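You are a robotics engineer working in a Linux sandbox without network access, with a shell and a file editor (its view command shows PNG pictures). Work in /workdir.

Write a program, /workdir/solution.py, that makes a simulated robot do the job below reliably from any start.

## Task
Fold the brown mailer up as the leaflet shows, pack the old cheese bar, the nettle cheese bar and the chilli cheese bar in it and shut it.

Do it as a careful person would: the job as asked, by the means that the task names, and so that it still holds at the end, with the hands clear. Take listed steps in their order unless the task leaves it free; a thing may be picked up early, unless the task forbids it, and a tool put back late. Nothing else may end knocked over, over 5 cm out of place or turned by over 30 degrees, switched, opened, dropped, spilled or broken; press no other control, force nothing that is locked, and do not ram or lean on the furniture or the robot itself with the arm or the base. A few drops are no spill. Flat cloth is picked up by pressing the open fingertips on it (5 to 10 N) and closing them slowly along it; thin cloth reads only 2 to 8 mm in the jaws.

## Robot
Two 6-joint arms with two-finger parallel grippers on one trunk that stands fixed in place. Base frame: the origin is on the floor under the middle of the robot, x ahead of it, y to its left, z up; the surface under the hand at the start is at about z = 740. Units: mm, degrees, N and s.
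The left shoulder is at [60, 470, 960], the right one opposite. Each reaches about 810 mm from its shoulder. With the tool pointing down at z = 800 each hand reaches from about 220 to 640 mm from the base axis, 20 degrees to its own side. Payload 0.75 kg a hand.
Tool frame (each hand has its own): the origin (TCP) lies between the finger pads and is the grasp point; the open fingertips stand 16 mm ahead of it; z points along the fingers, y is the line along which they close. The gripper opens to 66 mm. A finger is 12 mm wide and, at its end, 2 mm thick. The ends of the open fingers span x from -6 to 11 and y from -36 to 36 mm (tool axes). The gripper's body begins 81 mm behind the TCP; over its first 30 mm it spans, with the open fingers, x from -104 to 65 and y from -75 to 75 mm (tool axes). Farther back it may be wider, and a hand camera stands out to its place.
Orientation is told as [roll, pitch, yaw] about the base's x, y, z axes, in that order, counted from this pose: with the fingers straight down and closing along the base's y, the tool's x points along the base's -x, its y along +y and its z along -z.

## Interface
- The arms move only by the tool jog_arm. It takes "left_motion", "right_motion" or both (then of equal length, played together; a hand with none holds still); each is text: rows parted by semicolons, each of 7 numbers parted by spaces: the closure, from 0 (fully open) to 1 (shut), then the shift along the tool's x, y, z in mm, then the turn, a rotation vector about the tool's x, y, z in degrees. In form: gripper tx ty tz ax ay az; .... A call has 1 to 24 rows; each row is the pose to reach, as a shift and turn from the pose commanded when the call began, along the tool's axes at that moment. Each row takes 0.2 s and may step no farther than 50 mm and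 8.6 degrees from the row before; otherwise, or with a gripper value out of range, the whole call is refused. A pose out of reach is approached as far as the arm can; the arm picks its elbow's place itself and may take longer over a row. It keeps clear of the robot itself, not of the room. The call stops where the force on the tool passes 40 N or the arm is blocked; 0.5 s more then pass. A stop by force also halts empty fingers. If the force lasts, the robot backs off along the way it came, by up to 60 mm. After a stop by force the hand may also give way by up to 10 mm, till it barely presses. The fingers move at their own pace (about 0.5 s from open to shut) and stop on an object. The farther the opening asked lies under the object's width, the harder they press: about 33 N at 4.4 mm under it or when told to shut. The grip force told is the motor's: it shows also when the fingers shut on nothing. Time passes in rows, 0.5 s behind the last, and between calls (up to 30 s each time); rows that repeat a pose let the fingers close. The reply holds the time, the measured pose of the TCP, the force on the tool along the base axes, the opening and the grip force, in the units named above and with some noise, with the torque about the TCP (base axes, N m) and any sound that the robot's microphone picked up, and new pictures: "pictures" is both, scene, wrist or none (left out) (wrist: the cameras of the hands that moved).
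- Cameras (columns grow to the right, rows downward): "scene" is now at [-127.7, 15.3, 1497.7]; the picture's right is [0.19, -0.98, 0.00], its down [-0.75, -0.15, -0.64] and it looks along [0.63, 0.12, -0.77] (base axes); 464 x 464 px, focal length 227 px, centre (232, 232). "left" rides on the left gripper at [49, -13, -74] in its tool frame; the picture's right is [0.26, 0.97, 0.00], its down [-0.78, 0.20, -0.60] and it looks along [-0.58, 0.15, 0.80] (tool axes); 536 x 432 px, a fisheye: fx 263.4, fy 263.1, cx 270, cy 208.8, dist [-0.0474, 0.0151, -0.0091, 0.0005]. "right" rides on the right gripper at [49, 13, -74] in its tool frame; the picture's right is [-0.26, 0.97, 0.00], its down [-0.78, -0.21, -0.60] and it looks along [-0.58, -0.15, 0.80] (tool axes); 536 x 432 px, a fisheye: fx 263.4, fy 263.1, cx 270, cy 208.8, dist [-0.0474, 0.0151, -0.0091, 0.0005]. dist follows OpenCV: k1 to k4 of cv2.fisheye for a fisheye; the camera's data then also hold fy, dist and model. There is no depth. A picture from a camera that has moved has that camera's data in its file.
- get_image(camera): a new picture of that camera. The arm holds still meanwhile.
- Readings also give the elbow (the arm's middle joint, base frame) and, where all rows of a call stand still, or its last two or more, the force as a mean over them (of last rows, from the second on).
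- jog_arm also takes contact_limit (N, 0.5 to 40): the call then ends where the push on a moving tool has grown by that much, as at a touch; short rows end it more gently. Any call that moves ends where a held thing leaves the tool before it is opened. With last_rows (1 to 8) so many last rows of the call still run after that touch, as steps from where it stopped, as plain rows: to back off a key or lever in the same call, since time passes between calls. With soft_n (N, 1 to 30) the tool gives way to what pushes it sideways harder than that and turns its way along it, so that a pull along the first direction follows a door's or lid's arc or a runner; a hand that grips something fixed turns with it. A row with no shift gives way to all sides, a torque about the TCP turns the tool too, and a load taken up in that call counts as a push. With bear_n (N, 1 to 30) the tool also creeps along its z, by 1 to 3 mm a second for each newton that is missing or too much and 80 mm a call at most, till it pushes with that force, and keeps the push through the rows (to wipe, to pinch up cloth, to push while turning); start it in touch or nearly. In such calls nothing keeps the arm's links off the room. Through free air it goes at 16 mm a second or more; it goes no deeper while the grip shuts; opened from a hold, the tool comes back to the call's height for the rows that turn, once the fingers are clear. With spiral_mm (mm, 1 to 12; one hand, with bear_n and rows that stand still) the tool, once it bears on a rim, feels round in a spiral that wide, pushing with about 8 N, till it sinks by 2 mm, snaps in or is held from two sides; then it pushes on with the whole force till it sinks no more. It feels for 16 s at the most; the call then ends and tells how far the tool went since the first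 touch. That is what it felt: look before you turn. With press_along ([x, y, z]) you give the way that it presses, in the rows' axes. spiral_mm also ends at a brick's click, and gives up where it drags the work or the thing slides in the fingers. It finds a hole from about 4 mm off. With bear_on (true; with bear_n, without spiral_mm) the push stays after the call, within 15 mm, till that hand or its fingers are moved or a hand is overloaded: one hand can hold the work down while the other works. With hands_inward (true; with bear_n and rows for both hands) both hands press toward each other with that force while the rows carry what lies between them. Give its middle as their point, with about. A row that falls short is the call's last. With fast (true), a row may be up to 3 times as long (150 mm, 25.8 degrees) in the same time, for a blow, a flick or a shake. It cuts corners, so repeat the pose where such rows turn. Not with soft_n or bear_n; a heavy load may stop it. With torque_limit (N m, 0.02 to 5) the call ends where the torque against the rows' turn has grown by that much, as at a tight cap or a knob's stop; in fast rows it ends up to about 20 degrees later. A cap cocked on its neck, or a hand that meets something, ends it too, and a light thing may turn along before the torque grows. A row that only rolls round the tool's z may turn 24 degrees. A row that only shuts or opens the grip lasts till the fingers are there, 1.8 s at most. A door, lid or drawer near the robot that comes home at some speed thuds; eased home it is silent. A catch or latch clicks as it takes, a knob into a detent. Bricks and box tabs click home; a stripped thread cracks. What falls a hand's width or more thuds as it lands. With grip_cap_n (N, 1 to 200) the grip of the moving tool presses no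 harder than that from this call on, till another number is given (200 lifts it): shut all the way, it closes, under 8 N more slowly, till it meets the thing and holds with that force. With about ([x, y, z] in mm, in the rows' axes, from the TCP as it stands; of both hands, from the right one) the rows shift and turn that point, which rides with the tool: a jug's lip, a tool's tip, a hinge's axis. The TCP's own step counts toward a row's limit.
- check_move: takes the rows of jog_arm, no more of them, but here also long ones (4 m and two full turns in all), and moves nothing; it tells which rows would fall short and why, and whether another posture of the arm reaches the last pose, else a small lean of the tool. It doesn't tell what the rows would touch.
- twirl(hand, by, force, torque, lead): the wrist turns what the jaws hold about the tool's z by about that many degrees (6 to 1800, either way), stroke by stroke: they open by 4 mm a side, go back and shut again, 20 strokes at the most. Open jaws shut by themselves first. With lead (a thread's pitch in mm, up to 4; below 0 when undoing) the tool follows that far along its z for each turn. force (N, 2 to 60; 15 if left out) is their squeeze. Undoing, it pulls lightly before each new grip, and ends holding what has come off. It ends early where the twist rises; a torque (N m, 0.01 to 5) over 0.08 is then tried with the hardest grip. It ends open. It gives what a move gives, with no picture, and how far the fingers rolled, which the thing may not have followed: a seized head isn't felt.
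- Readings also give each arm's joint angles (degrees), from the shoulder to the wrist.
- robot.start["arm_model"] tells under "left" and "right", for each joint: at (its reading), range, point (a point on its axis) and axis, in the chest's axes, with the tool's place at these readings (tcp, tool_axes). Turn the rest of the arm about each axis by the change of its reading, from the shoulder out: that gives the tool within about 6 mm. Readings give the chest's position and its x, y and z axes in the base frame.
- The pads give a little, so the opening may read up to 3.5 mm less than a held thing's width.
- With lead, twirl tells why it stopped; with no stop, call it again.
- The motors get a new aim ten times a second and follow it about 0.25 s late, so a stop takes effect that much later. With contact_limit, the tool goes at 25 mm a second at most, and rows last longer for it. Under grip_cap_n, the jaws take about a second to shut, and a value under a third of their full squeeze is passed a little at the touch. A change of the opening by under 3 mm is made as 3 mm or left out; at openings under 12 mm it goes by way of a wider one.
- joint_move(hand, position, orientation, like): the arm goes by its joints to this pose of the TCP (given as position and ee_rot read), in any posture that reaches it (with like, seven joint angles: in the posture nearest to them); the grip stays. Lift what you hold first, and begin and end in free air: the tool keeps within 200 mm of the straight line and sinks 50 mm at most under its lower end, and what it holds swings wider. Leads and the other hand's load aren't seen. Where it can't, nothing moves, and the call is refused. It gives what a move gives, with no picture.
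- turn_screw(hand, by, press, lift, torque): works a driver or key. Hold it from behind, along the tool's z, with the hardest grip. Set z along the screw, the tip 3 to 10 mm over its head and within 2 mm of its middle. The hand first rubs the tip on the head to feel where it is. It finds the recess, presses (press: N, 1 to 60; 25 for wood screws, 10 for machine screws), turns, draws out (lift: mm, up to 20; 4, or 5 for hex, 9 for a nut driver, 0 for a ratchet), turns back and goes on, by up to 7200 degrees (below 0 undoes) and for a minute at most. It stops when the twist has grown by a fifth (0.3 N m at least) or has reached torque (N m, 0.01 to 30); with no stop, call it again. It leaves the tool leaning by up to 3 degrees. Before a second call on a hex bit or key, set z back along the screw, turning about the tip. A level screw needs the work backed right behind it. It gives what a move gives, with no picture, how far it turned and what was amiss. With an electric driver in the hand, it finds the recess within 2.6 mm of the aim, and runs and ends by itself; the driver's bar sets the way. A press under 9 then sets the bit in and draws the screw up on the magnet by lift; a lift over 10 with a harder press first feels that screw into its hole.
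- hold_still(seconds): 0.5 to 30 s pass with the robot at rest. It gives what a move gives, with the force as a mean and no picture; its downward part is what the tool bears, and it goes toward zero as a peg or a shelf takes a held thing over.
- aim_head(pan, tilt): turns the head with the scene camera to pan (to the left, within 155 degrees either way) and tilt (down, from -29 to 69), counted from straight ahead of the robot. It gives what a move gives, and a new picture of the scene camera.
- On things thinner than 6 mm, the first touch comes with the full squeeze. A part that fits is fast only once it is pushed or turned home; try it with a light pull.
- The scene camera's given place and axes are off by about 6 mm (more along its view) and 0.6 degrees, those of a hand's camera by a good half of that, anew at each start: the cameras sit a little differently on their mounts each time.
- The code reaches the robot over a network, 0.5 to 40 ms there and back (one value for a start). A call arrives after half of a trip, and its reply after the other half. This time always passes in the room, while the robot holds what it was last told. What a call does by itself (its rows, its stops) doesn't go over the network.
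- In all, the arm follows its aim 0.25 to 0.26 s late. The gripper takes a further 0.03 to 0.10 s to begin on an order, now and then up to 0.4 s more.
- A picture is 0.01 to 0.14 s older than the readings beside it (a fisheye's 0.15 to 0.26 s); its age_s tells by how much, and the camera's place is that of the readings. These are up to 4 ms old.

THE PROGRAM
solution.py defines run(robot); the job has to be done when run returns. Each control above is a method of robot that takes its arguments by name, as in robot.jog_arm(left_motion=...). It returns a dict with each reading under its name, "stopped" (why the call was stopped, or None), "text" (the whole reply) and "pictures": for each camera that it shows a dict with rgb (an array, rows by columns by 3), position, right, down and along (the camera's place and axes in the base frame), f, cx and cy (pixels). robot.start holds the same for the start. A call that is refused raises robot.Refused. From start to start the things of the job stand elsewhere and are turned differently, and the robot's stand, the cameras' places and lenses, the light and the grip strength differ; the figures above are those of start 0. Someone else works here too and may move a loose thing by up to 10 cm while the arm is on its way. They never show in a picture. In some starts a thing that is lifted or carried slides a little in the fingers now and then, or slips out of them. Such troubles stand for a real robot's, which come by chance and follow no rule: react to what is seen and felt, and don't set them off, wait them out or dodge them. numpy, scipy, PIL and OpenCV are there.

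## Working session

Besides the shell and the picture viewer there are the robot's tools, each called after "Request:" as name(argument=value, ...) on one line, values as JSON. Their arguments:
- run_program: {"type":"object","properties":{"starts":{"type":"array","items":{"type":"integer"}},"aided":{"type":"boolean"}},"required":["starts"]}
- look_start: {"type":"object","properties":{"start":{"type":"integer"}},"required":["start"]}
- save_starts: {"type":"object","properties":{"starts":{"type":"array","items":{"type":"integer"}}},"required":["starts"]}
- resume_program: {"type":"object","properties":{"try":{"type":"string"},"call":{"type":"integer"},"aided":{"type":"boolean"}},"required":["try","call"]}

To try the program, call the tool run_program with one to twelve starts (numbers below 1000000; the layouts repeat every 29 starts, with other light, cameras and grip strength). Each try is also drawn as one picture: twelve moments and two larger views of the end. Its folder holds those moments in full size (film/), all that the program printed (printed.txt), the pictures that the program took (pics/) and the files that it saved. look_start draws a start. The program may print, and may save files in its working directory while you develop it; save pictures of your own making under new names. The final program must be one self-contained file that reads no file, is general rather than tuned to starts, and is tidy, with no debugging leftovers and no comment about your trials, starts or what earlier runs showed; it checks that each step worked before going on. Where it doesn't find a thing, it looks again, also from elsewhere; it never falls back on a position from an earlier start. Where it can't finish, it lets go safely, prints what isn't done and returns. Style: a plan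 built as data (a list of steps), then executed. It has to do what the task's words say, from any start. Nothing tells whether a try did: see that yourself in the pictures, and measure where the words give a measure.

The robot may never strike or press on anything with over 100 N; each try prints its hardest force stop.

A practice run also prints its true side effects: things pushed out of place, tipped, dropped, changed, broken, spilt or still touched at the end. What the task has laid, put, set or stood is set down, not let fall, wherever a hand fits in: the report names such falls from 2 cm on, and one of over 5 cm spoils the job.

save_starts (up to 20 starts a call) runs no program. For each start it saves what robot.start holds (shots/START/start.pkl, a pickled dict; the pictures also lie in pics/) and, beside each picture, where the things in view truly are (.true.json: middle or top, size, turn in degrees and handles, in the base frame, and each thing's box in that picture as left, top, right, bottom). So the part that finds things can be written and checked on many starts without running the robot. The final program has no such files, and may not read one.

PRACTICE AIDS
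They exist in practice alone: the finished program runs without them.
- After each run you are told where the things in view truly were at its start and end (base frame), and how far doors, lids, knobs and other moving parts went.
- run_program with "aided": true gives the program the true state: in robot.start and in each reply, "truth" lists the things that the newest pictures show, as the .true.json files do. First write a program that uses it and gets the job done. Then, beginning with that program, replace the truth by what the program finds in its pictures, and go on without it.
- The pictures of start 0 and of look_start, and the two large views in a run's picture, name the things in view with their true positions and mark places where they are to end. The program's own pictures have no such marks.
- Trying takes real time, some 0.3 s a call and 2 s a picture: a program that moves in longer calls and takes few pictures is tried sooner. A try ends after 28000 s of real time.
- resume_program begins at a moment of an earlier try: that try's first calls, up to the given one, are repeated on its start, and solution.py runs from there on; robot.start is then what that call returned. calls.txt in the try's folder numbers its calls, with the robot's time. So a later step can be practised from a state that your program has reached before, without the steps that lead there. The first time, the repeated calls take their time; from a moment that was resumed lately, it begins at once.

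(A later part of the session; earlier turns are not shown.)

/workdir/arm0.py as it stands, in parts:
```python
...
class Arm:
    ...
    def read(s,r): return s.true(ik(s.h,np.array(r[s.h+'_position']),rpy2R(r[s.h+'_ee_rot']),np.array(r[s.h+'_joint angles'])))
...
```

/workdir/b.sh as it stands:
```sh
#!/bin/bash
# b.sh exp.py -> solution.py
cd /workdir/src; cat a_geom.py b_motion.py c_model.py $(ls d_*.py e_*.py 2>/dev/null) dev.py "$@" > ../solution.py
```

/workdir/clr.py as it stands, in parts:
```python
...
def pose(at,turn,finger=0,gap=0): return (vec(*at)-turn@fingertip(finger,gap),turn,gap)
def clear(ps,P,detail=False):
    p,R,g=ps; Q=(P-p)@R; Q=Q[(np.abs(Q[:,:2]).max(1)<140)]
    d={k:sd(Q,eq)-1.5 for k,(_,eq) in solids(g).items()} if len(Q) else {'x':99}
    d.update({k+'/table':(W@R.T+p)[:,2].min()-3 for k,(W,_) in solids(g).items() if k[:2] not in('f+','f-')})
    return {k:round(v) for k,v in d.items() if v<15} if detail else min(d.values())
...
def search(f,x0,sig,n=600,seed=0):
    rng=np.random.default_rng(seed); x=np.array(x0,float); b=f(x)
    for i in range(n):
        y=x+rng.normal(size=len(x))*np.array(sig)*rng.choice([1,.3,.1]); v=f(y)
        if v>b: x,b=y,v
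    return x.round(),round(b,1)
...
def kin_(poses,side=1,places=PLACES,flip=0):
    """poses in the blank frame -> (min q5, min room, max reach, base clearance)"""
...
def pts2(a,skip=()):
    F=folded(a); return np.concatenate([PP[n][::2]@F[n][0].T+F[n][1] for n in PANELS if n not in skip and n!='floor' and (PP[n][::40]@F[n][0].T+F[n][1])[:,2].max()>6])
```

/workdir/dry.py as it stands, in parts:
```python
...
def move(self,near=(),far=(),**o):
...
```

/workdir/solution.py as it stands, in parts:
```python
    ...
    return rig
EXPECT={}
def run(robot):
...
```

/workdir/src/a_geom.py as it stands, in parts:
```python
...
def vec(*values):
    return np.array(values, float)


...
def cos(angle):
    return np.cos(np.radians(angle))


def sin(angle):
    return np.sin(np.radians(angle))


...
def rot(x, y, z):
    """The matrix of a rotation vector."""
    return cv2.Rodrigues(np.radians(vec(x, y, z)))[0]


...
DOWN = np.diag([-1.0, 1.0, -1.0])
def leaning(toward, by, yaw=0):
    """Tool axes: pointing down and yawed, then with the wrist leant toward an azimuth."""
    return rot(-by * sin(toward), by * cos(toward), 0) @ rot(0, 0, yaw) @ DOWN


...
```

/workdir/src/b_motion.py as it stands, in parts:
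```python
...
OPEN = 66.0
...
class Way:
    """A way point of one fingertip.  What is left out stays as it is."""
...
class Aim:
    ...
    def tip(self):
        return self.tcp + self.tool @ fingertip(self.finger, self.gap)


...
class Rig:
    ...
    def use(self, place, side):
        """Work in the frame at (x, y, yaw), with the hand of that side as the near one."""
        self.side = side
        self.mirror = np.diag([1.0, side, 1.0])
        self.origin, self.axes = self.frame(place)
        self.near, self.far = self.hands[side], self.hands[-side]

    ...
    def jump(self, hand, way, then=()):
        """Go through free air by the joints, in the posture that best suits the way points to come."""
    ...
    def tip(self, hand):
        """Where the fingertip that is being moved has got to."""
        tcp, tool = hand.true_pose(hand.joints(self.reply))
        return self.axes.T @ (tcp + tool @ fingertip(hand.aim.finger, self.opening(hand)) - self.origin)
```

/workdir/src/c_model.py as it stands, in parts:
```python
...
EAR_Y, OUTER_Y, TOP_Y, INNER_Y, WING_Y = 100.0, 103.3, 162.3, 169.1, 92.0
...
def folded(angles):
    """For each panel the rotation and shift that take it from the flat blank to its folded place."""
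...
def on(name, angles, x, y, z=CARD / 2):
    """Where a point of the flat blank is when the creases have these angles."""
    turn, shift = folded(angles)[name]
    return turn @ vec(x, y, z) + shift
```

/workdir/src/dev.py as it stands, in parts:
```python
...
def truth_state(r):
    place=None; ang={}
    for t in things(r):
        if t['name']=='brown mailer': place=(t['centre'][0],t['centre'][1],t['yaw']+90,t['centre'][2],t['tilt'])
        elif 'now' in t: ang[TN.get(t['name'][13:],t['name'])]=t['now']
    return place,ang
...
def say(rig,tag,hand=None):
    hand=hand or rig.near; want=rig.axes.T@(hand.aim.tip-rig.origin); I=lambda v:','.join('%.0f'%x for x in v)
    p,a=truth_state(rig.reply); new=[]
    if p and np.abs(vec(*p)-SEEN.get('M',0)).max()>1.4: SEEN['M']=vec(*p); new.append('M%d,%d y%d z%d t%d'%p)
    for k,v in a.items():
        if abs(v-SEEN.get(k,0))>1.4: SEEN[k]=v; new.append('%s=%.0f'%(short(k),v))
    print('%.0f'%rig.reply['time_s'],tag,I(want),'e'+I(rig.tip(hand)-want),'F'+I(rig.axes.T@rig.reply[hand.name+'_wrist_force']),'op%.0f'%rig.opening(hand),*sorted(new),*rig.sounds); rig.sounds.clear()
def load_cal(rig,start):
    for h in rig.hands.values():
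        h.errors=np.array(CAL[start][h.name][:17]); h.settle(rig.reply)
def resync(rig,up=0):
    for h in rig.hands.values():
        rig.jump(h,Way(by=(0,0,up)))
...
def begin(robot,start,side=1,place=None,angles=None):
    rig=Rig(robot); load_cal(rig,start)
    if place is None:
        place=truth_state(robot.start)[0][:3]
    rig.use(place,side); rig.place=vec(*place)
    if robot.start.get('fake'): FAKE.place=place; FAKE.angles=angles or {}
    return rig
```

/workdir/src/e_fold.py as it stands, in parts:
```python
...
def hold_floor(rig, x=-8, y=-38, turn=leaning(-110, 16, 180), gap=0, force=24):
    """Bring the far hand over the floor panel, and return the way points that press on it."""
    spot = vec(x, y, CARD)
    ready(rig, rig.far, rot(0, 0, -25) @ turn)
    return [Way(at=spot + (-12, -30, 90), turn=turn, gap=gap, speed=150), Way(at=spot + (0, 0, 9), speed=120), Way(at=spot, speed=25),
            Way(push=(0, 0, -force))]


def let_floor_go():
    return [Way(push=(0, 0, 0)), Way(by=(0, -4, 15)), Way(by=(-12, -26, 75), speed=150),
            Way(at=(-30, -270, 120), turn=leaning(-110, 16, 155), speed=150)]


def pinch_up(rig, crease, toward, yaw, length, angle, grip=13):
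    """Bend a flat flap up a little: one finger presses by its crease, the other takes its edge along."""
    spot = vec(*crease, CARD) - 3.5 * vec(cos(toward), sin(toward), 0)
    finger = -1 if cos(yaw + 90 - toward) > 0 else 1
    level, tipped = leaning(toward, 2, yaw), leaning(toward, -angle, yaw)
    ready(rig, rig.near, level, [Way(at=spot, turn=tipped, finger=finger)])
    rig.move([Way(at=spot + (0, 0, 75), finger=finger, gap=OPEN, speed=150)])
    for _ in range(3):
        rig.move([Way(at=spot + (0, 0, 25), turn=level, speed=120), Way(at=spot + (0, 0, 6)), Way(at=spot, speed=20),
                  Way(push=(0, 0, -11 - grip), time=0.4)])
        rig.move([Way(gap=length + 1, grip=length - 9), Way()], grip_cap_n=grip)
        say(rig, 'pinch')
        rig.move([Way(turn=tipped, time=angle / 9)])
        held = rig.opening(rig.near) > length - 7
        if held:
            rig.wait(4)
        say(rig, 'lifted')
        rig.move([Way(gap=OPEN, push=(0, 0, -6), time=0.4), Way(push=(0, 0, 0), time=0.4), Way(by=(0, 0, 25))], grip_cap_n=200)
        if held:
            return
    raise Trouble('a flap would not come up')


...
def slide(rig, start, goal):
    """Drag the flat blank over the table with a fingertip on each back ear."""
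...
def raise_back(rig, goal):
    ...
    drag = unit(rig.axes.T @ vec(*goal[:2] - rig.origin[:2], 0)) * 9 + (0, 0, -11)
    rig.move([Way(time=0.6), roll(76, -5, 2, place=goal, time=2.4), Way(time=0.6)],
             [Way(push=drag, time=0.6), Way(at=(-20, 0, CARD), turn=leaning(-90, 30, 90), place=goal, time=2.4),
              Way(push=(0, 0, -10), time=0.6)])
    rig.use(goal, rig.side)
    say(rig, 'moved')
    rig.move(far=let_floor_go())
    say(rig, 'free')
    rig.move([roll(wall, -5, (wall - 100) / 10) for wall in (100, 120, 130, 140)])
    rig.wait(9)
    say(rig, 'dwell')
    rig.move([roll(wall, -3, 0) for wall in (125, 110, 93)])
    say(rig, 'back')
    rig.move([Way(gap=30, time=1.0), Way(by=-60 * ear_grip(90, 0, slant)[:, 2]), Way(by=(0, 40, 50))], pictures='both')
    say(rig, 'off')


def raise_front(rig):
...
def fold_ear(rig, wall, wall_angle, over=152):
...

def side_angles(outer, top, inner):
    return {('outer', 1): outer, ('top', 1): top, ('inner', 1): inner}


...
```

View /workdir/runs/038_start19/film.png

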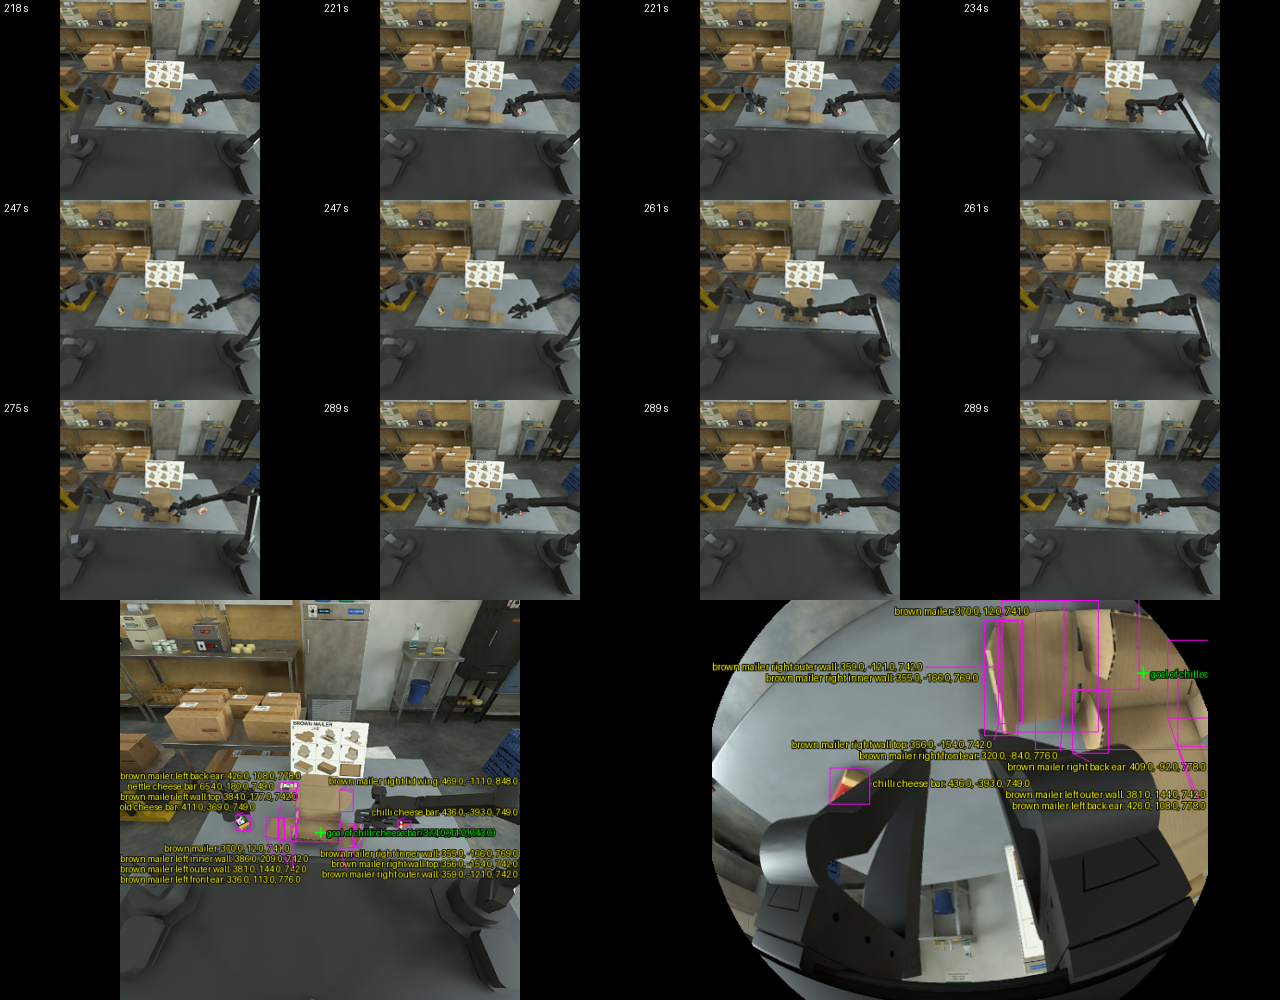

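```bash
cd /workdir && python3 - <<'E'
s=open('src/e_fold.py').read()
s=s[:s.index('def side_angles')]
s+='''def stand_walls(rig):
    """Push the front and back walls upright from outside, since folding the ears leaves them leaning."""
    rig.move([Way(at=(-100, 130, 75), turn=leaning(95, 40, 90), finger=0, gap=0, speed=150), Way(at=(-100, 75, 47), speed=120),
              Way(at=(-68, 75, 47), speed=50), Way(time=0.6), Way(at=(-82, 75, 47), speed=20), Way(at=(-90, 140, 85), speed=150)])
    say(rig, 'front')
    rig.move([Way(at=(-20, 190, 100), speed=150), Way(at=(115, 170, 90), turn=leaning(85, 50, 90), speed=150),
              Way(at=(115, 114, 80), speed=120), Way(at=(57, 114, 84), speed=50), Way(time=0.6)])
    say(rig, 'back')
    rig.move([Way(at=(85, 114, 82), speed=25), Way(at=(85, 190, 110), speed=150)])
    say(rig, 'off')


def side_angles(outer, top, inner):
    return {('outer', 1): outer, ('top', 1): top, ('inner', 1): inner}


def roll_side(rig):
    x = -24

    def turn(lean):
        skew, back = np.interp(lean, (2, 10, 25, 55), (0, 8, 20, 8)), np.interp(lean, (18, 34), (18, 0))
        return leaning(90, lean) @ rot(0, 0, -skew) @ rot(0, -back, 0)

    def hook(angles, lean, overlap, force, gap=0):
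        slope = max(sum(angles), 117 - lean)
        edge = on(('inner', 1), side_angles(*angles), x + 10, 227.6, 0)
        return Way(at=edge - overlap * vec(0, cos(slope), sin(slope)) + 2 * vec(0, sin(slope), -cos(slope)),
                   turn=turn(lean), finger=-1, gap=gap, push=(0, -force, 0), speed=50)

    def straddle(angles, inner, outer):
        inside = on(('inner', 1), side_angles(*angles), x, INNER_Y + inner, -1)
        span = on(('outer', 1), side_angles(*angles), x, TOP_Y - outer, -1) - inside
        axes = turn(np.degrees(np.arctan2(-span[2], span[1])))
        return Way(at=inside, turn=axes, finger=-1, gap=min(OPEN, (span @ span) / (span @ axes[:, 1])), push=(0, 0, 0),
                   speed=40, time=0.6)

    pinch_up(rig, (-5, INNER_Y), 90, 180, 58.5, 32)
    rig.move([Way(by=(0, 90, 70), speed=150)])
    start = hook((0, 0, 11), 48, 9, 0)
    curl = [hook((5, 3, 20), 46, 10, 3), hook((10, 10, 36), 40, 12, 3), hook((16, 16, 48), 36, 13, 2), hook((24, 24, 56), 40, 14, 2),
            hook((40, 28, 60), 48, 15, 1, 20), hook((58, 30, 62), 54, 16, 1, 60)]
    rig.jump(rig.near, Way(at=start.at + (0, 40, 70), turn=start.turn, finger=0), curl)
    rig.move([Way(at=start.at + (0, 14, 20), finger=-1, gap=0), Way(at=(*start.at[:2] + (0, 10), 3.5), speed=40)], hold_floor(rig))
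    rig.move([Way(at=(*start.at[:2], 3.5), speed=25)])
    for way in curl:
        rig.move([way]); say(rig, 'c'); onwall(rig)
    for args in (((76, 32, 62), 38, 18), ((86, 36, 66), 34, 18), ((88, 44, 74), 32, 22), ((89, 56, 82), 30, 28), ((90, 70, 88), 30, 32), ((90, 80, 92), 32, 34)):
        rig.move([straddle(*args)]); say(rig, 's%d' % sum(args[0])); onwall(rig)
        if rig.tip(rig.near)[2] - straddle(*args).at[2] > 12:
            return
    rig.move([Way(at=(x, 99.9, 20), turn=turn(0), finger=0, gap=18, speed=30), Way(gap=9, grip=0, time=0.6), Way()])
    say(rig, 'shut')
    rig.move([Way(push=(0, 0, -15), time=0.6), Way(time=0.4)])
    say(rig, 'down')
    rig.move([Way(push=(0, 0, 0)), Way(gap=24, time=0.6), Way(time=0.4)])
    say(rig, 'open')
    rig.move([Way(by=(-15, 0, 80)), Way(by=(0, 120, 30), speed=150)], let_floor_go(), pictures='both')
    say(rig, 'off')
'''
open('src/e_fold.py','w').write(s)
d=open('src/dev.py').read()
d=d.replace("def load_cal(","""def onwall(rig):
    p,a=truth_state(rig.reply)
    if not p: return
    A=side_angles(*[a.get((k,rig.side),0) for k in ('outer','top','inner')]); R,t=folded(A)['inner',1]; q=R.T@(rig.tip(rig.near)-t)
    print('      (%.0f,%.0f,%.0f) L%.0f off%.0f'%(*A.values(),q[1]-INNER_Y,q[2]))
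def load_cal(""")
open('src/dev.py','w').write(d)
E
cat > src/x1.py <<'E'
EXPECT={'front':{'front':93,'back':93}}
def run(robot):
    rig=begin(robot,19,side=-1,place=(370,13,-5),angles={'back':86,'front':93,('back ear',1):88,('front ear',1):94,('back ear',-1):88,('front ear',-1):94})
    if not robot.start.get('fake'): resync(rig)
    else:
        rig.jump(rig.near,Way(at=(-25,197,100),turn=leaning(90,28,90))); rig.jump(rig.far,Way(at=(-30,-270,120),turn=leaning(-90,30,90))); say(rig,'x')
    rig.move(far=hold_floor(rig))
    stand_walls(rig)
    rig.move(far=let_floor_go())
    roll_side(rig)
E
./b.sh x1.py; python3 dry.py
```

```text
   x          t=5 #15  | 
   front      t=15 #42 r.rail/base:5 | l reach460 q4[9,11] q5[34,43] q6[-148,-144] r reach342 q4[53,121] q5[13,24] q6[36,90]
   back       t=19 #52 r.f-/Rw:-7 l.fish/l:8 l.fish/Lw:8 | r reach449 q4[69,94] q5[19,49] q6[53,69]
   off        t=22 #57 r.f-/Rw:-6 l.fish/l:8 l.fish/Lw:8 | r reach423 q4[70,78] q5[41,49] q6[62,65]
   pinch      t=33 #80 l.fish/l:8 l.fish/Lw:8 l.fish/t:12 | l reach460 q4[9,18] q5[34,43] q6[-154,-147] r reach398 q4[0,1] q5[35,48] q6[-132,-129]
   lifted     t=41 #89 r.fish/Rw:-5 r.fish/l:7 | r reach499 q4[-17,-1] q5[38,80] q6[-127,-113]
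   c          t=53 #121 r.fish/Rw:-6 l.fish/l:8 l.fish/Lw:8 r.fish/l:9 r.rail/table:10 | r reach498 q4[-19,104] q5[38,82] q6[-118,-49] l reach460 q4[9,11] q5[34,43] q6[-148,-144]
   c          t=55 #123 l.fish/l:8 l.fish/Lw:8 | r reach300 q4[85,97] q5[30,36] q6[-48,-29]
   c          t=56 #125 l.fish/l:8 l.fish/Lw:8 | r reach322 q4[70,81] q5[27,29] q6[-22,-7]
   c          t=57 #127 l.fish/l:8 l.fish/Lw:8 | r reach329 q4[73,77] q5[27,28] q6[-13,-9]
   c          t=58 #129 l.fish/l:8 l.fish/Lw:8 | r reach328 q4[84,96] q5[29,32] q6[-34,-21]
   c          t=59 #131 l.fish/l:8 l.fish/Lw:8 | r reach328 q4[101,110] q5[34,38] q6[-51,-40]
   s170       t=60 #133 l.fish/l:8 l.fish/Lw:8 | r reach354 q4[89,107] q5[24,34] q6[-45,-18]
   s188       t=61 #135 r.d405/Rw:4 l.fish/l:8 l.fish/Lw:8 | r reach384 q4[32,75] q5[16,19] q6[-2,48]
   s206       t=62 #137 r.d405/Rw:6 l.fish/l:8 l.fish/Lw:8 | r reach397 q4[-5,18] q5[17,20] q6[63,87]
   s227       t=64 #139 r.d405/Rw:5 l.fish/l:8 l.fish/Lw:8 | r reach399 q4[-13,-8] q5[20,21] q6[89,93]
   s248       t=65 #141 r.d405/Rw:6 l.fish/l:8 l.fish/Lw:8 | r reach403 q4[-24,-17] q5[21,23] q6[97,103]
   s262       t=66 #143 r.d405/Rw:3 l.fish/l:8 l.fish/Lw:8 | r reach412 q4[-26,-25] q5[25,28] q6[99,101]
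   shut       t=68 #147 r.d405/Rw:2 r.d405/l:2 r.d405/t:6 l.fish/l:8 l.fish/Lw:8 | r reach444 q4[-25,-25] q5[33,41] q6[86,94]
   down       t=69 #150 r.d405/l:3 r.d405/Rw:3 r.d405/t:8 l.fish/l:8 l.fish/Lw:8 | r reach444 q4[-25,-25] q5[41,41] q6[86,86]
   open       t=71 #154 r.d405/l:3 r.d405/Rw:3 r.d405/t:8 l.fish/l:8 l.fish/Lw:8 | r reach444 q4[-25,-25] q5[41,41] q6[86,86]
   off        t=74 #161 r.d405/t:6 l.fish/l:8 l.fish/Lw:8 r.d405/l:9 l.fish/t:12 | r reach447 q4[-25,-22] q5[43,52] q6[77,85] l reach460 q4[9,18] q5[34,43] q6[-154,-147]
```

```bash
cd /workdir && python3 - <<'E'
s=open('src/e_fold.py').read()
s=s.replace("np.interp(lean, (18, 34), (18, 0))","np.interp(lean, (22, 48), (26, 0))").replace("x = -24\n","x = -25\n")
s=s.replace("pinch_up(rig, (-5, INNER_Y), 90, 180, 58.5, 32)","pinch_up(rig, (-10, INNER_Y), 90, 180, 58.5, 32, back=9)")
s=s.replace("def pinch_up(rig, crease, toward, yaw, length, angle, grip=13):","def pinch_up(rig, crease, toward, yaw, length, angle, grip=13, back=0):")
s=s.replace("level, tipped = leaning(toward, 2, yaw), leaning(toward, -angle, yaw)","level, tipped = (leaning(toward, lean) @ DOWN @ leaning(180, back, yaw) for lean in (2, -angle))")
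s=s.replace("Way(at=(x, 99.9, 20), turn=turn(0)","Way(at=(x, 99.9, 28), turn=turn(0)")
s=s.replace("Way(at=(-100, 130, 75), turn=leaning(95, 40, 90), finger=0, gap=0, speed=150), Way(at=(-100, 75, 47), speed=120)","Way(at=(-92, 135, 75), turn=leaning(85, 46, 90), finger=0, gap=0, speed=150), Way(at=(-92, 78, 47), speed=120)")
s=s.replace("Way(at=(-68, 75, 47), speed=50), Way(time=0.6), Way(at=(-82, 75, 47), speed=20)","Way(at=(-70, 78, 47), speed=50), Way(time=0.6), Way(at=(-82, 78, 47), speed=20)")
open('src/e_fold.py','w').write(s)
E
./b.sh x1.py; python3 dry.py
```

```text
   x          t=5 #15  | 
   front      t=14 #41 r.f+/f:-3 r.f+/Rfe:-3 | l reach460 q4[9,11] q5[34,43] q6[-148,-144] r reach340 q4[57,113] q5[25,29] q6[41,85]
   back       t=19 #51 r.f-/Rw:-7 l.fish/l:8 l.fish/Lw:8 | r reach449 q4[69,94] q5[32,49] q6[49,69]
   off        t=21 #56 r.f-/Rw:-6 l.fish/l:8 l.fish/Lw:8 | r reach423 q4[70,78] q5[41,49] q6[62,65]
   pinch      t=33 #79 l.fish/l:8 l.fish/Lw:8 l.fish/t:12 | l reach460 q4[9,18] q5[34,43] q6[-154,-147] r reach375 q4[-15,-10] q5[28,41] q6[-120,-111]
   lifted     t=41 #88 r.f-/Rfe:-3 r.rail/f:-1 r.rail/Rfe:7 | r reach479 q4[-24,-16] q5[31,74] q6[-110,-106]
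   c          t=53 #120 r.f-/Rfe:-3 r.rail/f:-1 r.rail/Rfe:7 l.fish/l:8 l.fish/Lw:8 r.rail/table:10 | r reach478 q4[-26,104] q5[37,77] q6[-112,-49] l reach460 q4[9,11] q5[34,43] q6[-148,-144]
   c          t=54 #122 l.fish/l:8 l.fish/Lw:8 | r reach280 q4[103,105] q5[21,33] q6[-54,-42]
   c          t=55 #124 l.fish/l:8 l.fish/Lw:8 | r reach298 q4[86,100] q5[10,18] q6[-36,-16]
   c          t=56 #126 l.fish/l:8 l.fish/Lw:8 | r reach312 q4[87,89] q5[13,17] q6[-20,-18]
   c          t=57 #128 l.fish/l:8 l.fish/Lw:8 | r reach326 q4[93,96] q5[22,32] q6[-34,-27]
   c          t=58 #130 l.fish/l:8 l.fish/Lw:8 | r reach328 q4[101,110] q5[34,38] q6[-51,-40]
   s170       t=60 #132 l.fish/l:8 l.fish/Lw:8 | r reach342 q4[100,110] q5[17,33] q6[-47,-27]
   s188       t=61 #134 l.fish/l:8 l.fish/Lw:8 | r reach376 q4[-29,90] q5[4,13] q6[-14,113]
   s206       t=62 #136 l.fish/l:8 l.fish/Lw:8 | r reach395 q4[-42,-35] q5[17,25] q6[120,127]
   s227       t=63 #138 l.fish/l:8 l.fish/Lw:8 | r reach397 q4[-44,-43] q5[25,26] q6[128,129]
   s248       t=64 #140 l.fish/l:8 l.fish/Lw:8 | r reach401 q4[-44,-44] q5[26,27] q6[125,127]
   s262       t=65 #142 l.fish/l:8 l.fish/Lw:8 | r reach408 q4[-44,-43] q5[28,31] q6[118,123]
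   shut       t=67 #146 l.fish/l:8 l.fish/Lw:8 | r reach433 q4[-40,-38] q5[34,41] q6[99,111]
   down       t=69 #149 l.fish/l:8 l.fish/Lw:8 | r reach433 q4[-38,-38] q5[41,41] q6[99,99]
   open       t=71 #153 l.fish/l:8 l.fish/Lw:8 | r reach433 q4[-38,-38] q5[41,41] q6[99,99]
   off        t=74 #160 l.fish/l:8 l.fish/Lw:8 l.fish/t:12 | r reach437 q4[-37,-32] q5[43,51] q6[89,98] l reach460 q4[9,18] q5[34,43] q6[-154,-147]
```

```bash
cd /workdir && cat > tmp/s5.py <<'E'
exec(open('clr.py').read())
A={'back':89,'front':88,('back ear',1):90,('front ear',1):90}
P=pts2(A,skip=[('back ear',1),('front ear',1)]); P=P[P[:,2]>10]
Pf=P[P[:,0]<0]; Pb=P[P[:,0]>0]
ST=[((76,32,62),38,18),((86,36,66),34,18),((88,44,74),32,22),((89,56,82),30,28),((90,70,88),30,32),((90,80,92),32,34)]
def poses(v):
    x=v[0]; L=(0,12,22,32,50)
    def turn(lean): return leaning(90,lean)@rot(0,0,-np.interp(lean,L,np.r_[0,v[6:10]]))@rot(0,-np.interp(lean,L,v[1:6]),0)
    out=[]; ls=[]
    for k in np.arange(0,5.01,.5):
        i=min(int(k),4); f=k-i; a,b=ST[i],ST[i+1]; ang=np.array(a[0])*(1-f)+np.array(b[0])*f; inn=a[1]*(1-f)+b[1]*f; ou=a[2]*(1-f)+b[2]*f
        inside=on(('inner',1),side_angles(*ang),x,INNER_Y+inn,-1); span=on(('outer',1),side_angles(*ang),x,TOP_Y-ou,-1)-inside
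        lean=np.degrees(np.arctan2(-span[2],span[1])); R=turn(lean); ls.append(lean)
        out.append(pose(inside,R,-1,min(66,span@span/(span@R[:,1]))))
    out.append(pose((x,99.9,28),turn(0),0,10))
    return out,ls
def f(v,show=False):
    ps,ls=poses(v); cb=[clear(p,Pb) for p in ps]; cf=[clear(p,Pf) for p in ps]; k=kin_(ps,places=[(372,-10,-5),(372,10,5),(395,10,-5),(395,-10,5)])
    if show: print(np.round(ls),np.round(cb),np.round(cf),np.round(k))
    return min(min(cb)-3,min(cf)*2+3,k[0]-8,k[1]-3,k[3]-8)-0.02*np.abs(v[6:10]).sum()
for v0 in ([-24,18,18,13,2,0,10,17,19,10],[-34,10,10,6,0,0,5,12,15,10]):
    print(f(np.array(v0,float),1)); v,b=search(f,v0,[2]+[3]*9,500); print(v,b); f(v,1)
E
time python3 tmp/s5.py
```

```text
[42. 36. 29. 26. 23. 21. 21. 19. 18. 16. 13.] [20. 14.  7.  6.  9.  9.  6.  5.  5.  7.  8. 11.] [20. 17. 15. 14. 12. 12. 12. 12. 12. 12. 11. 10.] [ 19.  34. 457.  53.]
0.8484298366105394
[-27.  20.  24.  17.  -4.  -1.  18.  27.  28.  -2.] 10.7
[42. 36. 29. 26. 23. 21. 21. 19. 18. 16. 13.] [15. 16. 17. 17. 16. 17. 15. 16. 16. 17. 19. 17.] [19. 11.  6.  6.  5.  5.  6.  6.  6.  5.  5.  6.] [ 20.  34. 452.  41.]
[42. 36. 29. 26. 23. 21. 21. 19. 18. 16. 13.] [19. 11.  2. -2. -1. -0. -0.  0.  1.  2.  3.  5.] [12. 10. 10. 10. 10. 11. 11. 11. 10.  9.  8.  7.] [ 22.  33. 466.  58.]
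-6.085927230612722
[-33.  15.  17.  16.   1.   4.  11.  26.  23.  -9.] 9.1
[42. 36. 29. 26. 23. 21. 21. 19. 18. 16. 13.] [14. 15. 16. 17. 16. 17. 16. 15. 15. 14. 14. 13.] [19. 10.  4.  4.  4.  4.  4.  6.  6.  6.  4.  4.] [ 19.  34. 458.  43.]
real	0m31.089s
user	0m31.178s
sys	0m0.064s
```

```bash
cd /workdir && python3 - <<'E'
s=open('src/e_fold.py').read()
s=s.replace("skew, back = np.interp(lean, (2, 10, 25, 55), (0, 8, 20, 8)), np.interp(lean, (22, 48), (26, 0))","skew, back = np.interp(lean, (0, 12, 22, 32, 50), (0, 17, 26, 26, 6)), np.interp(lean, (0, 12, 22, 32), (20, 22, 16, 0))").replace("x = -25\n","x = -27\n")
s=s.replace("pinch_up(rig, (-10, INNER_Y), 90, 180, 58.5, 32, back=9)","pinch_up(rig, (-8, INNER_Y), 90, 180, 58.5, 30, back=5)")
open('src/e_fold.py','w').write(s)
E
./b.sh x1.py; python3 dry.py
```

```text
   x          t=5 #15  | 
   front      t=14 #41 r.f+/f:-3 r.f+/Rfe:-3 | l reach460 q4[9,11] q5[34,43] q6[-148,-144] r reach340 q4[57,113] q5[25,29] q6[41,85]
   back       t=19 #51 r.f-/Rw:-7 l.fish/l:8 l.fish/Lw:8 | r reach449 q4[69,94] q5[32,49] q6[49,69]
   off        t=21 #56 r.f-/Rw:-6 l.fish/l:8 l.fish/Lw:8 | r reach423 q4[70,78] q5[41,49] q6[62,65]
   pinch      t=33 #79 l.fish/l:8 l.fish/Lw:8 l.fish/t:12 | l reach460 q4[9,18] q5[34,43] q6[-154,-147] r reach385 q4[-7,-5] q5[31,44] q6[-126,-120]
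   lifted     t=41 #88 r.rail/f:8 r.fish/Rw:8 r.rail/Rfe:10 r.fish/l:10 | r reach482 q4[-20,-9] q5[34,74] q6[-119,-110]
   c          t=53 #120 r.fish/Rw:6 l.fish/l:8 l.fish/Lw:8 r.rail/f:8 r.fish/l:9 r.rail/Rfe:10 r.rail/table:10 | r reach480 q4[-22,105] q5[38,76] q6[-115,-52] l reach460 q4[9,11] q5[34,43] q6[-148,-144]
   c          t=54 #122 l.fish/l:8 l.fish/Lw:8 | r reach298 q4[86,98] q5[30,36] q6[-49,-26]
   c          t=55 #124 l.fish/l:8 l.fish/Lw:8 | r reach319 q4[71,82] q5[26,28] q6[-19,-2]
   c          t=56 #126 l.fish/l:8 l.fish/Lw:8 | r reach327 q4[74,78] q5[27,27] q6[-10,-5]
   c          t=57 #128 l.fish/l:8 l.fish/Lw:8 | r reach325 q4[85,96] q5[28,32] q6[-37,-20]
   c          t=58 #130 l.fish/l:8 l.fish/Lw:8 | r reach327 q4[102,110] q5[34,38] q6[-53,-43]
   s170       t=60 #132 l.fish/l:8 l.fish/Lw:8 | r reach351 q4[90,108] q5[24,34] q6[-47,-18]
   s188       t=61 #134 l.fish/l:8 l.fish/Lw:8 | r reach383 q4[32,76] q5[16,19] q6[2,56]
   s206       t=62 #136 l.fish/l:8 l.fish/Lw:8 r.d405/Rw:12 | r reach400 q4[-12,16] q5[18,23] q6[73,102]
   s227       t=63 #138 l.fish/l:8 l.fish/Lw:8 r.d405/Rw:10 | r reach403 q4[-18,-14] q5[23,24] q6[104,108]
   s248       t=64 #140 l.fish/l:8 l.fish/Lw:8 r.d405/Rw:8 | r reach409 q4[-24,-20] q5[25,27] q6[109,111]
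   s262       t=65 #142 l.fish/l:8 l.fish/Lw:8 r.d405/Rw:9 | r reach418 q4[-30,-26] q5[29,33] q6[111,112]
   shut       t=67 #146 r.d405/Rw:7 l.fish/l:8 l.fish/Lw:8 r.d405/l:9 | r reach440 q4[-29,-28] q5[35,42] q6[89,106]
   down       t=69 #149 l.fish/l:8 l.fish/Lw:8 r.d405/Rw:9 r.d405/l:9 | r reach440 q4[-28,-28] q5[42,42] q6[89,89]
   open       t=71 #153 l.fish/l:8 l.fish/Lw:8 r.d405/Rw:9 r.d405/l:9 | r reach440 q4[-28,-28] q5[42,42] q6[89,89]
   off        t=74 #160 l.fish/l:8 l.fish/Lw:8 r.d405/t:11 l.fish/t:12 | r reach444 q4[-28,-24] q5[43,52] q6[79,88] l reach460 q4[9,18] q5[34,43] q6[-154,-147]
```

Request:
resume_program(try="runs/036_start19", call=78, aided=true)

```text
start 19: the program ran to its end; ended at 297 s after 37 calls; force stops 0; side effects: none; picture: runs/039_start19/film.png
truly, at the start (base frame, mm): brown mailer middle [370.0, 39.0, 741.0], turned -95.0 degrees; old cheese bar middle [411.0, 369.0, 749.0], turned -141.0 degrees; brown mailer inside top [374.0, 39.0, 743.0], turned -95.0 degrees; nettle cheese bar middle [654.0, 180.0, 749.0], turned -92.0 degrees; chilli cheese bar middle [436.0, -393.0, 749.0], turned 121.0 degrees; brown mailer left inner wall middle [387.0, 236.0, 741.0], turned to 0.0 degrees (shut 90.0, open 0.0); brown mailer left wall top middle [384.0, 204.0, 741.0], turned to 0.0 degrees (shut 90.0, open 0.0); brown mailer left outer wall middle [382.0, 172.0, 741.0], turned to -0.0 degrees (shut 90.0, open 0.0); brown mailer left back ear middle [468.0, 157.0, 741.0], turned to 0.0 degrees (shut 90.0, open 0.0); brown mailer left front ear middle [294.0, 172.0, 741.0], turned to -0.0 degrees (shut 90.0, open 0.0); brown mailer right wall top middle [356.0, -126.0, 741.0], turned to 0.0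 degrees (shut 90.0, open 0.0); brown mailer right inner wall middle [353.0, -158.0, 741.0], turned to 0.0 degrees (shut 90.0, open 0.0); brown mailer right outer wall middle [359.0, -93.0, 741.0], turned to -0.0 degrees (shut 90.0, open 0.0); brown mailer right front ear middle [272.0, -79.0, 741.0], turned to -0.0 degrees (shut 90.0, open 0.0); brown mailer left lid wing middle [556.0, 137.0, 741.0], turned to 0.0 degrees (shut 90.0, open 0.0); brown mailer right back ear middle [446.0, -94.0, 741.0], turned to 0.0 degrees (shut 90.0, open 0.0)
truly, at the end (base frame, mm): brown mailer middle [372.0, 21.0, 741.0], turned -97.0 degrees; old cheese bar middle [411.0, 369.0, 749.0], turned -141.0 degrees; brown mailer inside top [376.0, 20.0, 743.0], turned -97.0 degrees; nettle cheese bar middle [654.0, 180.0, 749.0], turned -92.0 degrees; chilli cheese bar middle [436.0, -393.0, 749.0], turned 121.0 degrees; brown mailer right wall top middle [354.0, -119.0, 791.0], turned to 25.3 degrees (shut 90.0, open 0.0); brown mailer right inner wall middle [357.0, -96.0, 810.0], turned to 69.3 degrees (shut 90.0, open 0.0); brown mailer left inner wall middle [396.0, 217.0, 742.0], turned to 0.5 degrees (shut 90.0, open 0.0); brown mailer right lid wing middle [439.0, -102.0, 857.0], turned to 1.4 degrees (shut 90.0, open 0.0); brown mailer right outer wall middle [357.0, -100.0, 765.0], turned to 51.2 degrees (shut 90.0, open 0.0); brown mailer left wall top middle [392.0, 185.0, 742.0], turned to 0.4 degrees (shut 90.0, open 0.0); brown mailer right front ear middle [324.0, -74.0, 772.0], turned to 90.0 degrees (shut 90.0, open 0.0); brown mailer right back ear middle [398.0, -85.0, 774.0], turned to 87.2 degrees (shut 90.0, open 0.0); brown mailer left outer wall middle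 [388.0, 153.0, 742.0], turned to 0.2 degrees (shut 90.0, open 0.0); brown mailer left front ear middle [349.0, 123.0, 772.0], turned to 93.5 degrees (shut 90.0, open 0.0); brown mailer left lid wing middle [467.0, 123.0, 857.0], turned to 0.1 degrees (shut 90.0, open 0.0)
truly, parts that move: brown mailer left inner wall turns from 90 (shut) to 0 (open) degrees: 0 at the start, 0 to 0.6 on the way, 0.5 at the end; brown mailer left wall top turns from 90 (shut) to 0 (open) degrees: 0 at the start, 0 to 0.4 on the way, 0.4 at the end; brown mailer left outer wall turns from 90 (shut) to 0 (open) degrees: -0 at the start, -0 to 0.2 on the way, 0.2 at the end; brown mailer left back ear turns from 90 (shut) to 0 (open) degrees: 0 at the start, 0 to 88 on the way, 88 at the end; brown mailer left front ear turns from 90 (shut) to 0 (open) degrees: -0 at the start, -0 to 93.7 on the way, 93.5 at the end; brown mailer right wall top turns from 90 (shut) to 0 (open) degrees: 0 at the start, -0.1 to 51 on the way, 25.3 at the end; brown mailer right inner wall turns from 90 (shut) to 0 (open) degrees: 0 at the start, 0 to 117.9 on the way, 69.3 at the end; brown mailer right outer wall turns from 90 (shut) to 0 (open) degrees: -0 at the start, -0.1 to 91.9 on the way, 51.2 at the end
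235 front -90,140,85 e-0,-1,-0 F4,-6,-5 op0 Lbe=88 Lfe=94 M370,13 y-5 z741 t0 Rfe=94 b=65 f=85
240 back 57,114,84 e5,3,-1 F7,-4,-6 op0 Rbe=90 Rw=9 b=92
242 off 85,190,110 e-1,1,0 F7,-4,-5 op0 Rw=2 b=78
253 pinch -8,166,3 e-2,2,-1 F-2,3,26 op61 M370,11 y-5 z742 t0
261 lifted -8,166,3 e-2,2,-1 F-6,8,31 op59 Ri=33 Rt=2
274 c -17,220,24 e2,-1,2 F3,1,-8 op0 Ri=25 Ro=2 Rt=7
      (2,7,25) L53 off-9
275 c -17,201,50 e1,-1,1 F-1,3,-4 op0 Ri=40 Ro=7 Rt=14
      (7,14,40) L50 off-7
276 c -17,177,66 e1,0,0 F-0,3,-1 op0 Ri=47 Ro=20
      (20,14,47) L42 off-5
278 c -17,154,75 e-0,-1,2 F-3,5,4 op0 Ri=40 Ro=44 Rt=10
      (44,10,40) L28 off-4
279 c -17,127,82 e-0,-0,2 F-2,3,2 op20 Ri=34 Ro=66 Rt=8
      (66,8,34) L22 off-3
280 c -17,100,83 e2,-2,5 F-4,4,5 op60 Ro=84
      (84,7,34) L23 off-1
281 s170 -27,78,74 e10,3,3 F0,4,-3 op53 Rbe=98 Rfe=113 Ri=44 Ro=92 Rt=18
      (92,18,44) L20 off-0
282 s188 -27,70,64 e6,1,6 F-2,7,4 op50 Rfe=111 Ri=47 Rt=36
      (92,36,47) L27 off1
284 s206 -27,71,54 e5,1,4 F-4,10,6 op44 Ri=62 Rt=44
      (92,44,62) L25 off2
285 s227 -27,76,44 e3,-1,9 F-7,17,18 op38 Ri=76 Rt=41
      (92,41,76) L24 off2
286 s248 -27,83,36 e3,0,8 F-5,11,16 op28 Rbe=92 Rfe=95 Ri=111 Rt=36
      (91,36,111) L27 off1
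288 s262 -27,90,30 e1,-4,10 F-8,15,18 op24 Rfe=94 Ri=114 Ro=90 Rt=38
      (90,38,114) L28 off2
290 shut -27,100,28 e-3,-2,6 F-7,14,15 op17 Rbe=90 Rfe=90 Ri=116 Rt=45
292 down -27,100,28 e-2,-1,4 F-3,4,24 op14 Ri=118 Rt=51 b=80
294 open -27,100,28 e-2,-2,1 F-2,4,4 op24 Rt=44
297 off -42,220,138 e1,-1,-1 F3,-5,-3 op24 M372,21 y-7 z741 t0 Rbe=87 Ri=69 Ro=51 Rt=25
```

```bash
cd /workdir; python3 - <<'E'
s=open('src/e_fold.py').read()
s=s.replace("""hook((16, 16, 48), 36, 13, 2), hook((24, 24, 56), 40, 14, 2),
            hook((40, 28, 60), 48, 15, 1, 20), hook((58, 30, 62), 54, 16, 1, 60)]""","""hook((16, 16, 48), 36, 14, 2), hook((40, 12, 42), 42, 20, 2),
            hook((62, 10, 38), 50, 22, 1, 30), hook((82, 10, 36), 58, 22, 1, 62)]""")
s=s.replace("(((76, 32, 62), 38, 18), ((86, 36, 66), 34, 18), ((88, 44, 74), 32, 22), ((89, 56, 82), 30, 28), ((90, 70, 88), 30, 32), ((90, 80, 92), 32, 34))",
 "(((86, 24, 50), 36, 20), ((85, 36, 62), 35, 19), ((85, 44, 74), 33, 22), ((86, 56, 82), 31, 27), ((88, 66, 92), 30, 31), ((89, 74, 98), 32, 34))")
s=s.replace("for wall in (100, 120, 130, 140)]","for wall in (100, 120, 132, 145)]")
open('src/e_fold.py','w').write(s)
d=open('src/dev.py').read()
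d=d.replace("EXPECT={}","""def locate(rig,side,place,**ang):
    if rig.robot.start.get('fake'): FAKE.place=place; FAKE.angles.update(ang); a=FAKE.angles
    else: p,a=truth_state(rig.reply); place=p[:3]
    rig.use(place,side); return a
EXPECT={}""")
open('src/dev.py','w').write(d)
E
cat > src/x1.py <<'E'
def run(robot):
    rig=begin(robot,19,place=(370,39,-5))
    slide(rig,vec(370,39,-5),vec(297,70,8))
    locate(rig,1,(297,70,8))
    rig.jump(rig.far,Way(at=(40,-260,130),turn=leaning(-90,20),finger=0))
    raise_back(rig,vec(380,10,0))
    locate(rig,1,(380,10,0),back=85)
    raise_front(rig)
    for side in (1,-1):
        a=locate(rig,side,(380,10,0),front=85)
        rig.move(far=hold_floor(rig))
        fold_ear(rig,'back',a.get('back',80),146); fold_ear(rig,'front',a.get('front',80),142)
        if robot.start.get('fake'): FAKE.angles.update({('back ear',side):88,('front ear',side):90})
        if side<0: stand_walls(rig)
        rig.move(far=let_floor_go(),pictures='both'); say(rig,'end')
    locate(rig,-1,(380,10,0))
    roll_side(rig)
E
./b.sh x1.py; python3 dry.py
```

```text
   slid       t=11 #31  | l reach443 q4[28,63] q5[9,35] q6[8,36] r reach463 q4[17,23] q5[20,30] q6[52,63]Traceback (most recent call last):
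  File "/workdir/dry.py", line 94, in <module>
    try: G['run'](fake)
         ~~~~~~~~^^^^^^
  File "<string>", line 679, in run
NameError: name 'locate' is not defined. Did you mean: 'locals'?
```

```bash
cd /workdir && cat >> src/dev.py <<'E'
def locate(rig,side,place,**ang):
    if rig.robot.start.get('fake'): FAKE.place=place; FAKE.angles.update(ang); a=FAKE.angles
    else: p,a=truth_state(rig.reply); place=p[:3]
    rig.use(place,side); return a
E
./b.sh x1.py; python3 dry.py | cut -c1-260
```

```text
   slid       t=11 #31  | l reach443 q4[28,63] q5[9,35] q6[8,36] r reach463 q4[17,23] q5[20,30] q6[52,63]
   pinch      t=19 #57  | l reach403 q4[1,1] q5[39,51] q6[39,41]
   lifted     t=27 #67  | l reach507 q4[-18,-1] q5[42,85] q6[43,59]
   clamped    t=44 #115 l.rail/table:11 | l reach506 q4[-131,-18] q5[-78,89] q6[54,161] r reach490 q4[28,38] q5[22,34] q6[-64,-56]
   up         t=48 #124  | l reach447 q4[-130,-98] q5[-73,-52] q6[40,151]
   moved      t=52 #133  | l reach471 q4[-115,-98] q5[-60,-52] q6[40,64] r reach490 q4[33,36] q5[27,28] q6[-67,-61]
   free       t=56 #141  | r reach478 q4[15,36] q5[27,37] q6[-133,-60]
   dwell      t=68 #147 l.rail/table:-9 l.rail/Lo:-7 l.rail/Lbe:-7 l.rail/Lt:-4 l.rail/Li:1 l.fish/table:9 l.fish/Lbe:10 l.motor/Lbe:11 | l reach455 q4[-112,-26] q5[-55,-37] q6[-64,57]
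   back       t=70 #152 l.rail/Lbe:2 l.rail/Lo:4 l.rail/table:7 l.rail/Lt:8 l.rail/Li:9 | l reach419 q4[-101,-31] q5[-50,-37] q6[-57,40]
   off        t=74 #159  | l reach419 q4[-115,-101] q5[-55,-45] q6[40,48]
   pinch      t=83 #186  | l reach482 q4[-3,-2] q5[51,61] q6[123,148]
   lifted     t=90 #194  | l reach539 q4[-1,20] q5[53,81] q6[129,146]
   held       t=99 #216 r.fish/l:5 l.rail/r.rail:6 l.rail/base:7 r.fish/Rw:8 | l reach538 q4[-16,20] q5[40,83] q6[129,162] r reach484 q4[-27,-17] q5[30,36] q6[-112,-89]
   w60        t=102 #222 r.fish/l:5 l.rail/r.rail:6 r.fish/Rw:8 l.fish/r.motor:10 | l reach449 q4[-15,-1] q5[24,40] q6[145,161]
   over       t=105 #228 r.fish/l:5 l.fish/r.rail:7 r.fish/Rw:8 l.rail/Lw:9 l.rail/l:10 | l reach432 q4[4,17] q5[20,22] q6[122,140]
   dwell      t=114 #228  | 
   back       t=116 #233 r.fish/l:5 r.fish/Rw:8 | l reach429 q4[11,16] q5[19,21] q6[123,132]
   off        t=120 #240 r.fish/l:5 r.fish/Rw:8 | l reach399 q4[8,21] q5[20,29] q6[111,134] r reach484 q4[-20,15] q5[30,37] q6[-133,-108]
   over       t=132 #278 l.f-/Lbe:-7 l.f+/Lbe:-6 l.d405/Li:6 l.rail/Lw:9 l.rail/Lfe:9 l.fish/Lw:11 | r reach477 q4[3,6] q5[32,41] q6[-129,-120] l reach416 q4[66,129] q5[28,51] q6[28,45]
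   off        t=143 #285 l.d405/Li:8 l.rail/Lfe:12 | l reach372 q4[84,127] q5[28,40] q6[28,43]
   over       t=151 #307 l.f-/Lfe:-6 l.f+/Lfe:-6 l.rail/Lw:-0 | l reach427 q4[45,72] q5[28,42] q6[44,77]
   off        t=162 #313 l.rail/Lw:-0 | l reach424 q4[44,53] q5[36,47] q6[62,75]
   end        t=165 #320  | r reach477 q4[5,15] q5[33,41] q6[-133,-129]
   over       t=183 #358 r.f+/Rbe:-7 r.f-/Rbe:-6 r.d405/Ri:6 r.rail/Rw:9 r.rail/Rfe:9 r.fish/Rw:11 | l reach465 q4[6,8] q5[34,42] q6[-141,-134] r reach416 q4[70,135] q5[23,47] q6[32,50]
   off        t=194 #365 r.d405/Ri:8 r.rail/Rfe:12 | r reach379 q4[89,133] q5[24,35] q6[32,48]
   over       t=202 #387 r.f+/Rfe:-6 r.f-/Rfe:-6 r.rail/Rw:-0 | r reach435 q4[46,74] q5[24,38] q6[52,85]
   off        t=213 #393 r.rail/Rw:-0 | r reach431 q4[46,55] q5[32,42] q6[70,83]
   front      t=217 #403 r.f+/f:-7 r.f+/Rfe:-7 | r reach355 q4[55,99] q5[31,39] q6[47,68]
   back       t=222 #413 r.f+/Rw:-9 r.f-/Rw:-4 | r reach484 q4[63,82] q5[38,55] q6[53,73]
   off        t=224 #418 r.f-/Rw:-10 | r reach457 q4[64,70] q5[47,55] q6[66,69]
   end        t=227 #425  | l reach465 q4[7,17] q5[34,42] q6[-146,-140]
   pinch      t=236 #441  | r reach399 q4[-5,-3] q5[32,45] q6[-137,-130]
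   lifted     t=244 #450 r.rail/Rfe:10 | r reach486 q4[-23,-7] q5[35,73] q6[-128,-115]
   c          t=256 #482 r.rail/Rfe:10 r.rail/table:10 | r reach485 q4[-25,90] q5[41,75] q6[-122,-45] l reach465 q4[6,8] q5[34,42] q6[-141,-134]
   c          t=257 #484  | r reach330 q4[74,83] q5[35,39] q6[-41,-21]
   c          t=258 #486  | r reach347 q4[63,71] q5[32,34] q6[-15,-0]
   c          t=259 #488  | r reach351 q4[65,71] q5[33,35] q6[-12,-4]
   c          t=261 #490  | r reach349 q4[75,86] q5[35,39] q6[-35,-18]
   c          t=262 #492  | r reach353 q4[90,100] q5[40,44] q6[-49,-39]
   s160       t=263 #494  | r reach366 q4[91,99] q5[33,41] q6[-46,-33]
   s183       t=265 #496  | r reach389 q4[55,85] q5[26,30] q6[-22,23]
   s203       t=266 #498  | r reach398 q4[8,42] q5[20,22] q6[37,74]
   s224       t=267 #500  | r reach405 q4[-13,1] q5[21,23] q6[82,95]
   s246       t=268 #502  | r reach408 q4[-17,-14] q5[24,24] q6[96,98]
   s261       t=269 #504  | r reach411 q4[-22,-19] q5[25,26] q6[99,100]
   shut       t=271 #509  | r reach438 q4[-28,-23] q5[29,39] q6[81,96]
   down       t=273 #512  | r reach438 q4[-28,-28] q5[39,39] q6[81,81]
   open       t=275 #516  | r reach438 q4[-28,-28] q5[39,39] q6[81,81]
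   off        t=278 #523  | r reach441 q4[-27,-23] q5[40,49] q6[68,80] l reach465 q4[7,17] q5[34,42] q6[-146,-140]
```

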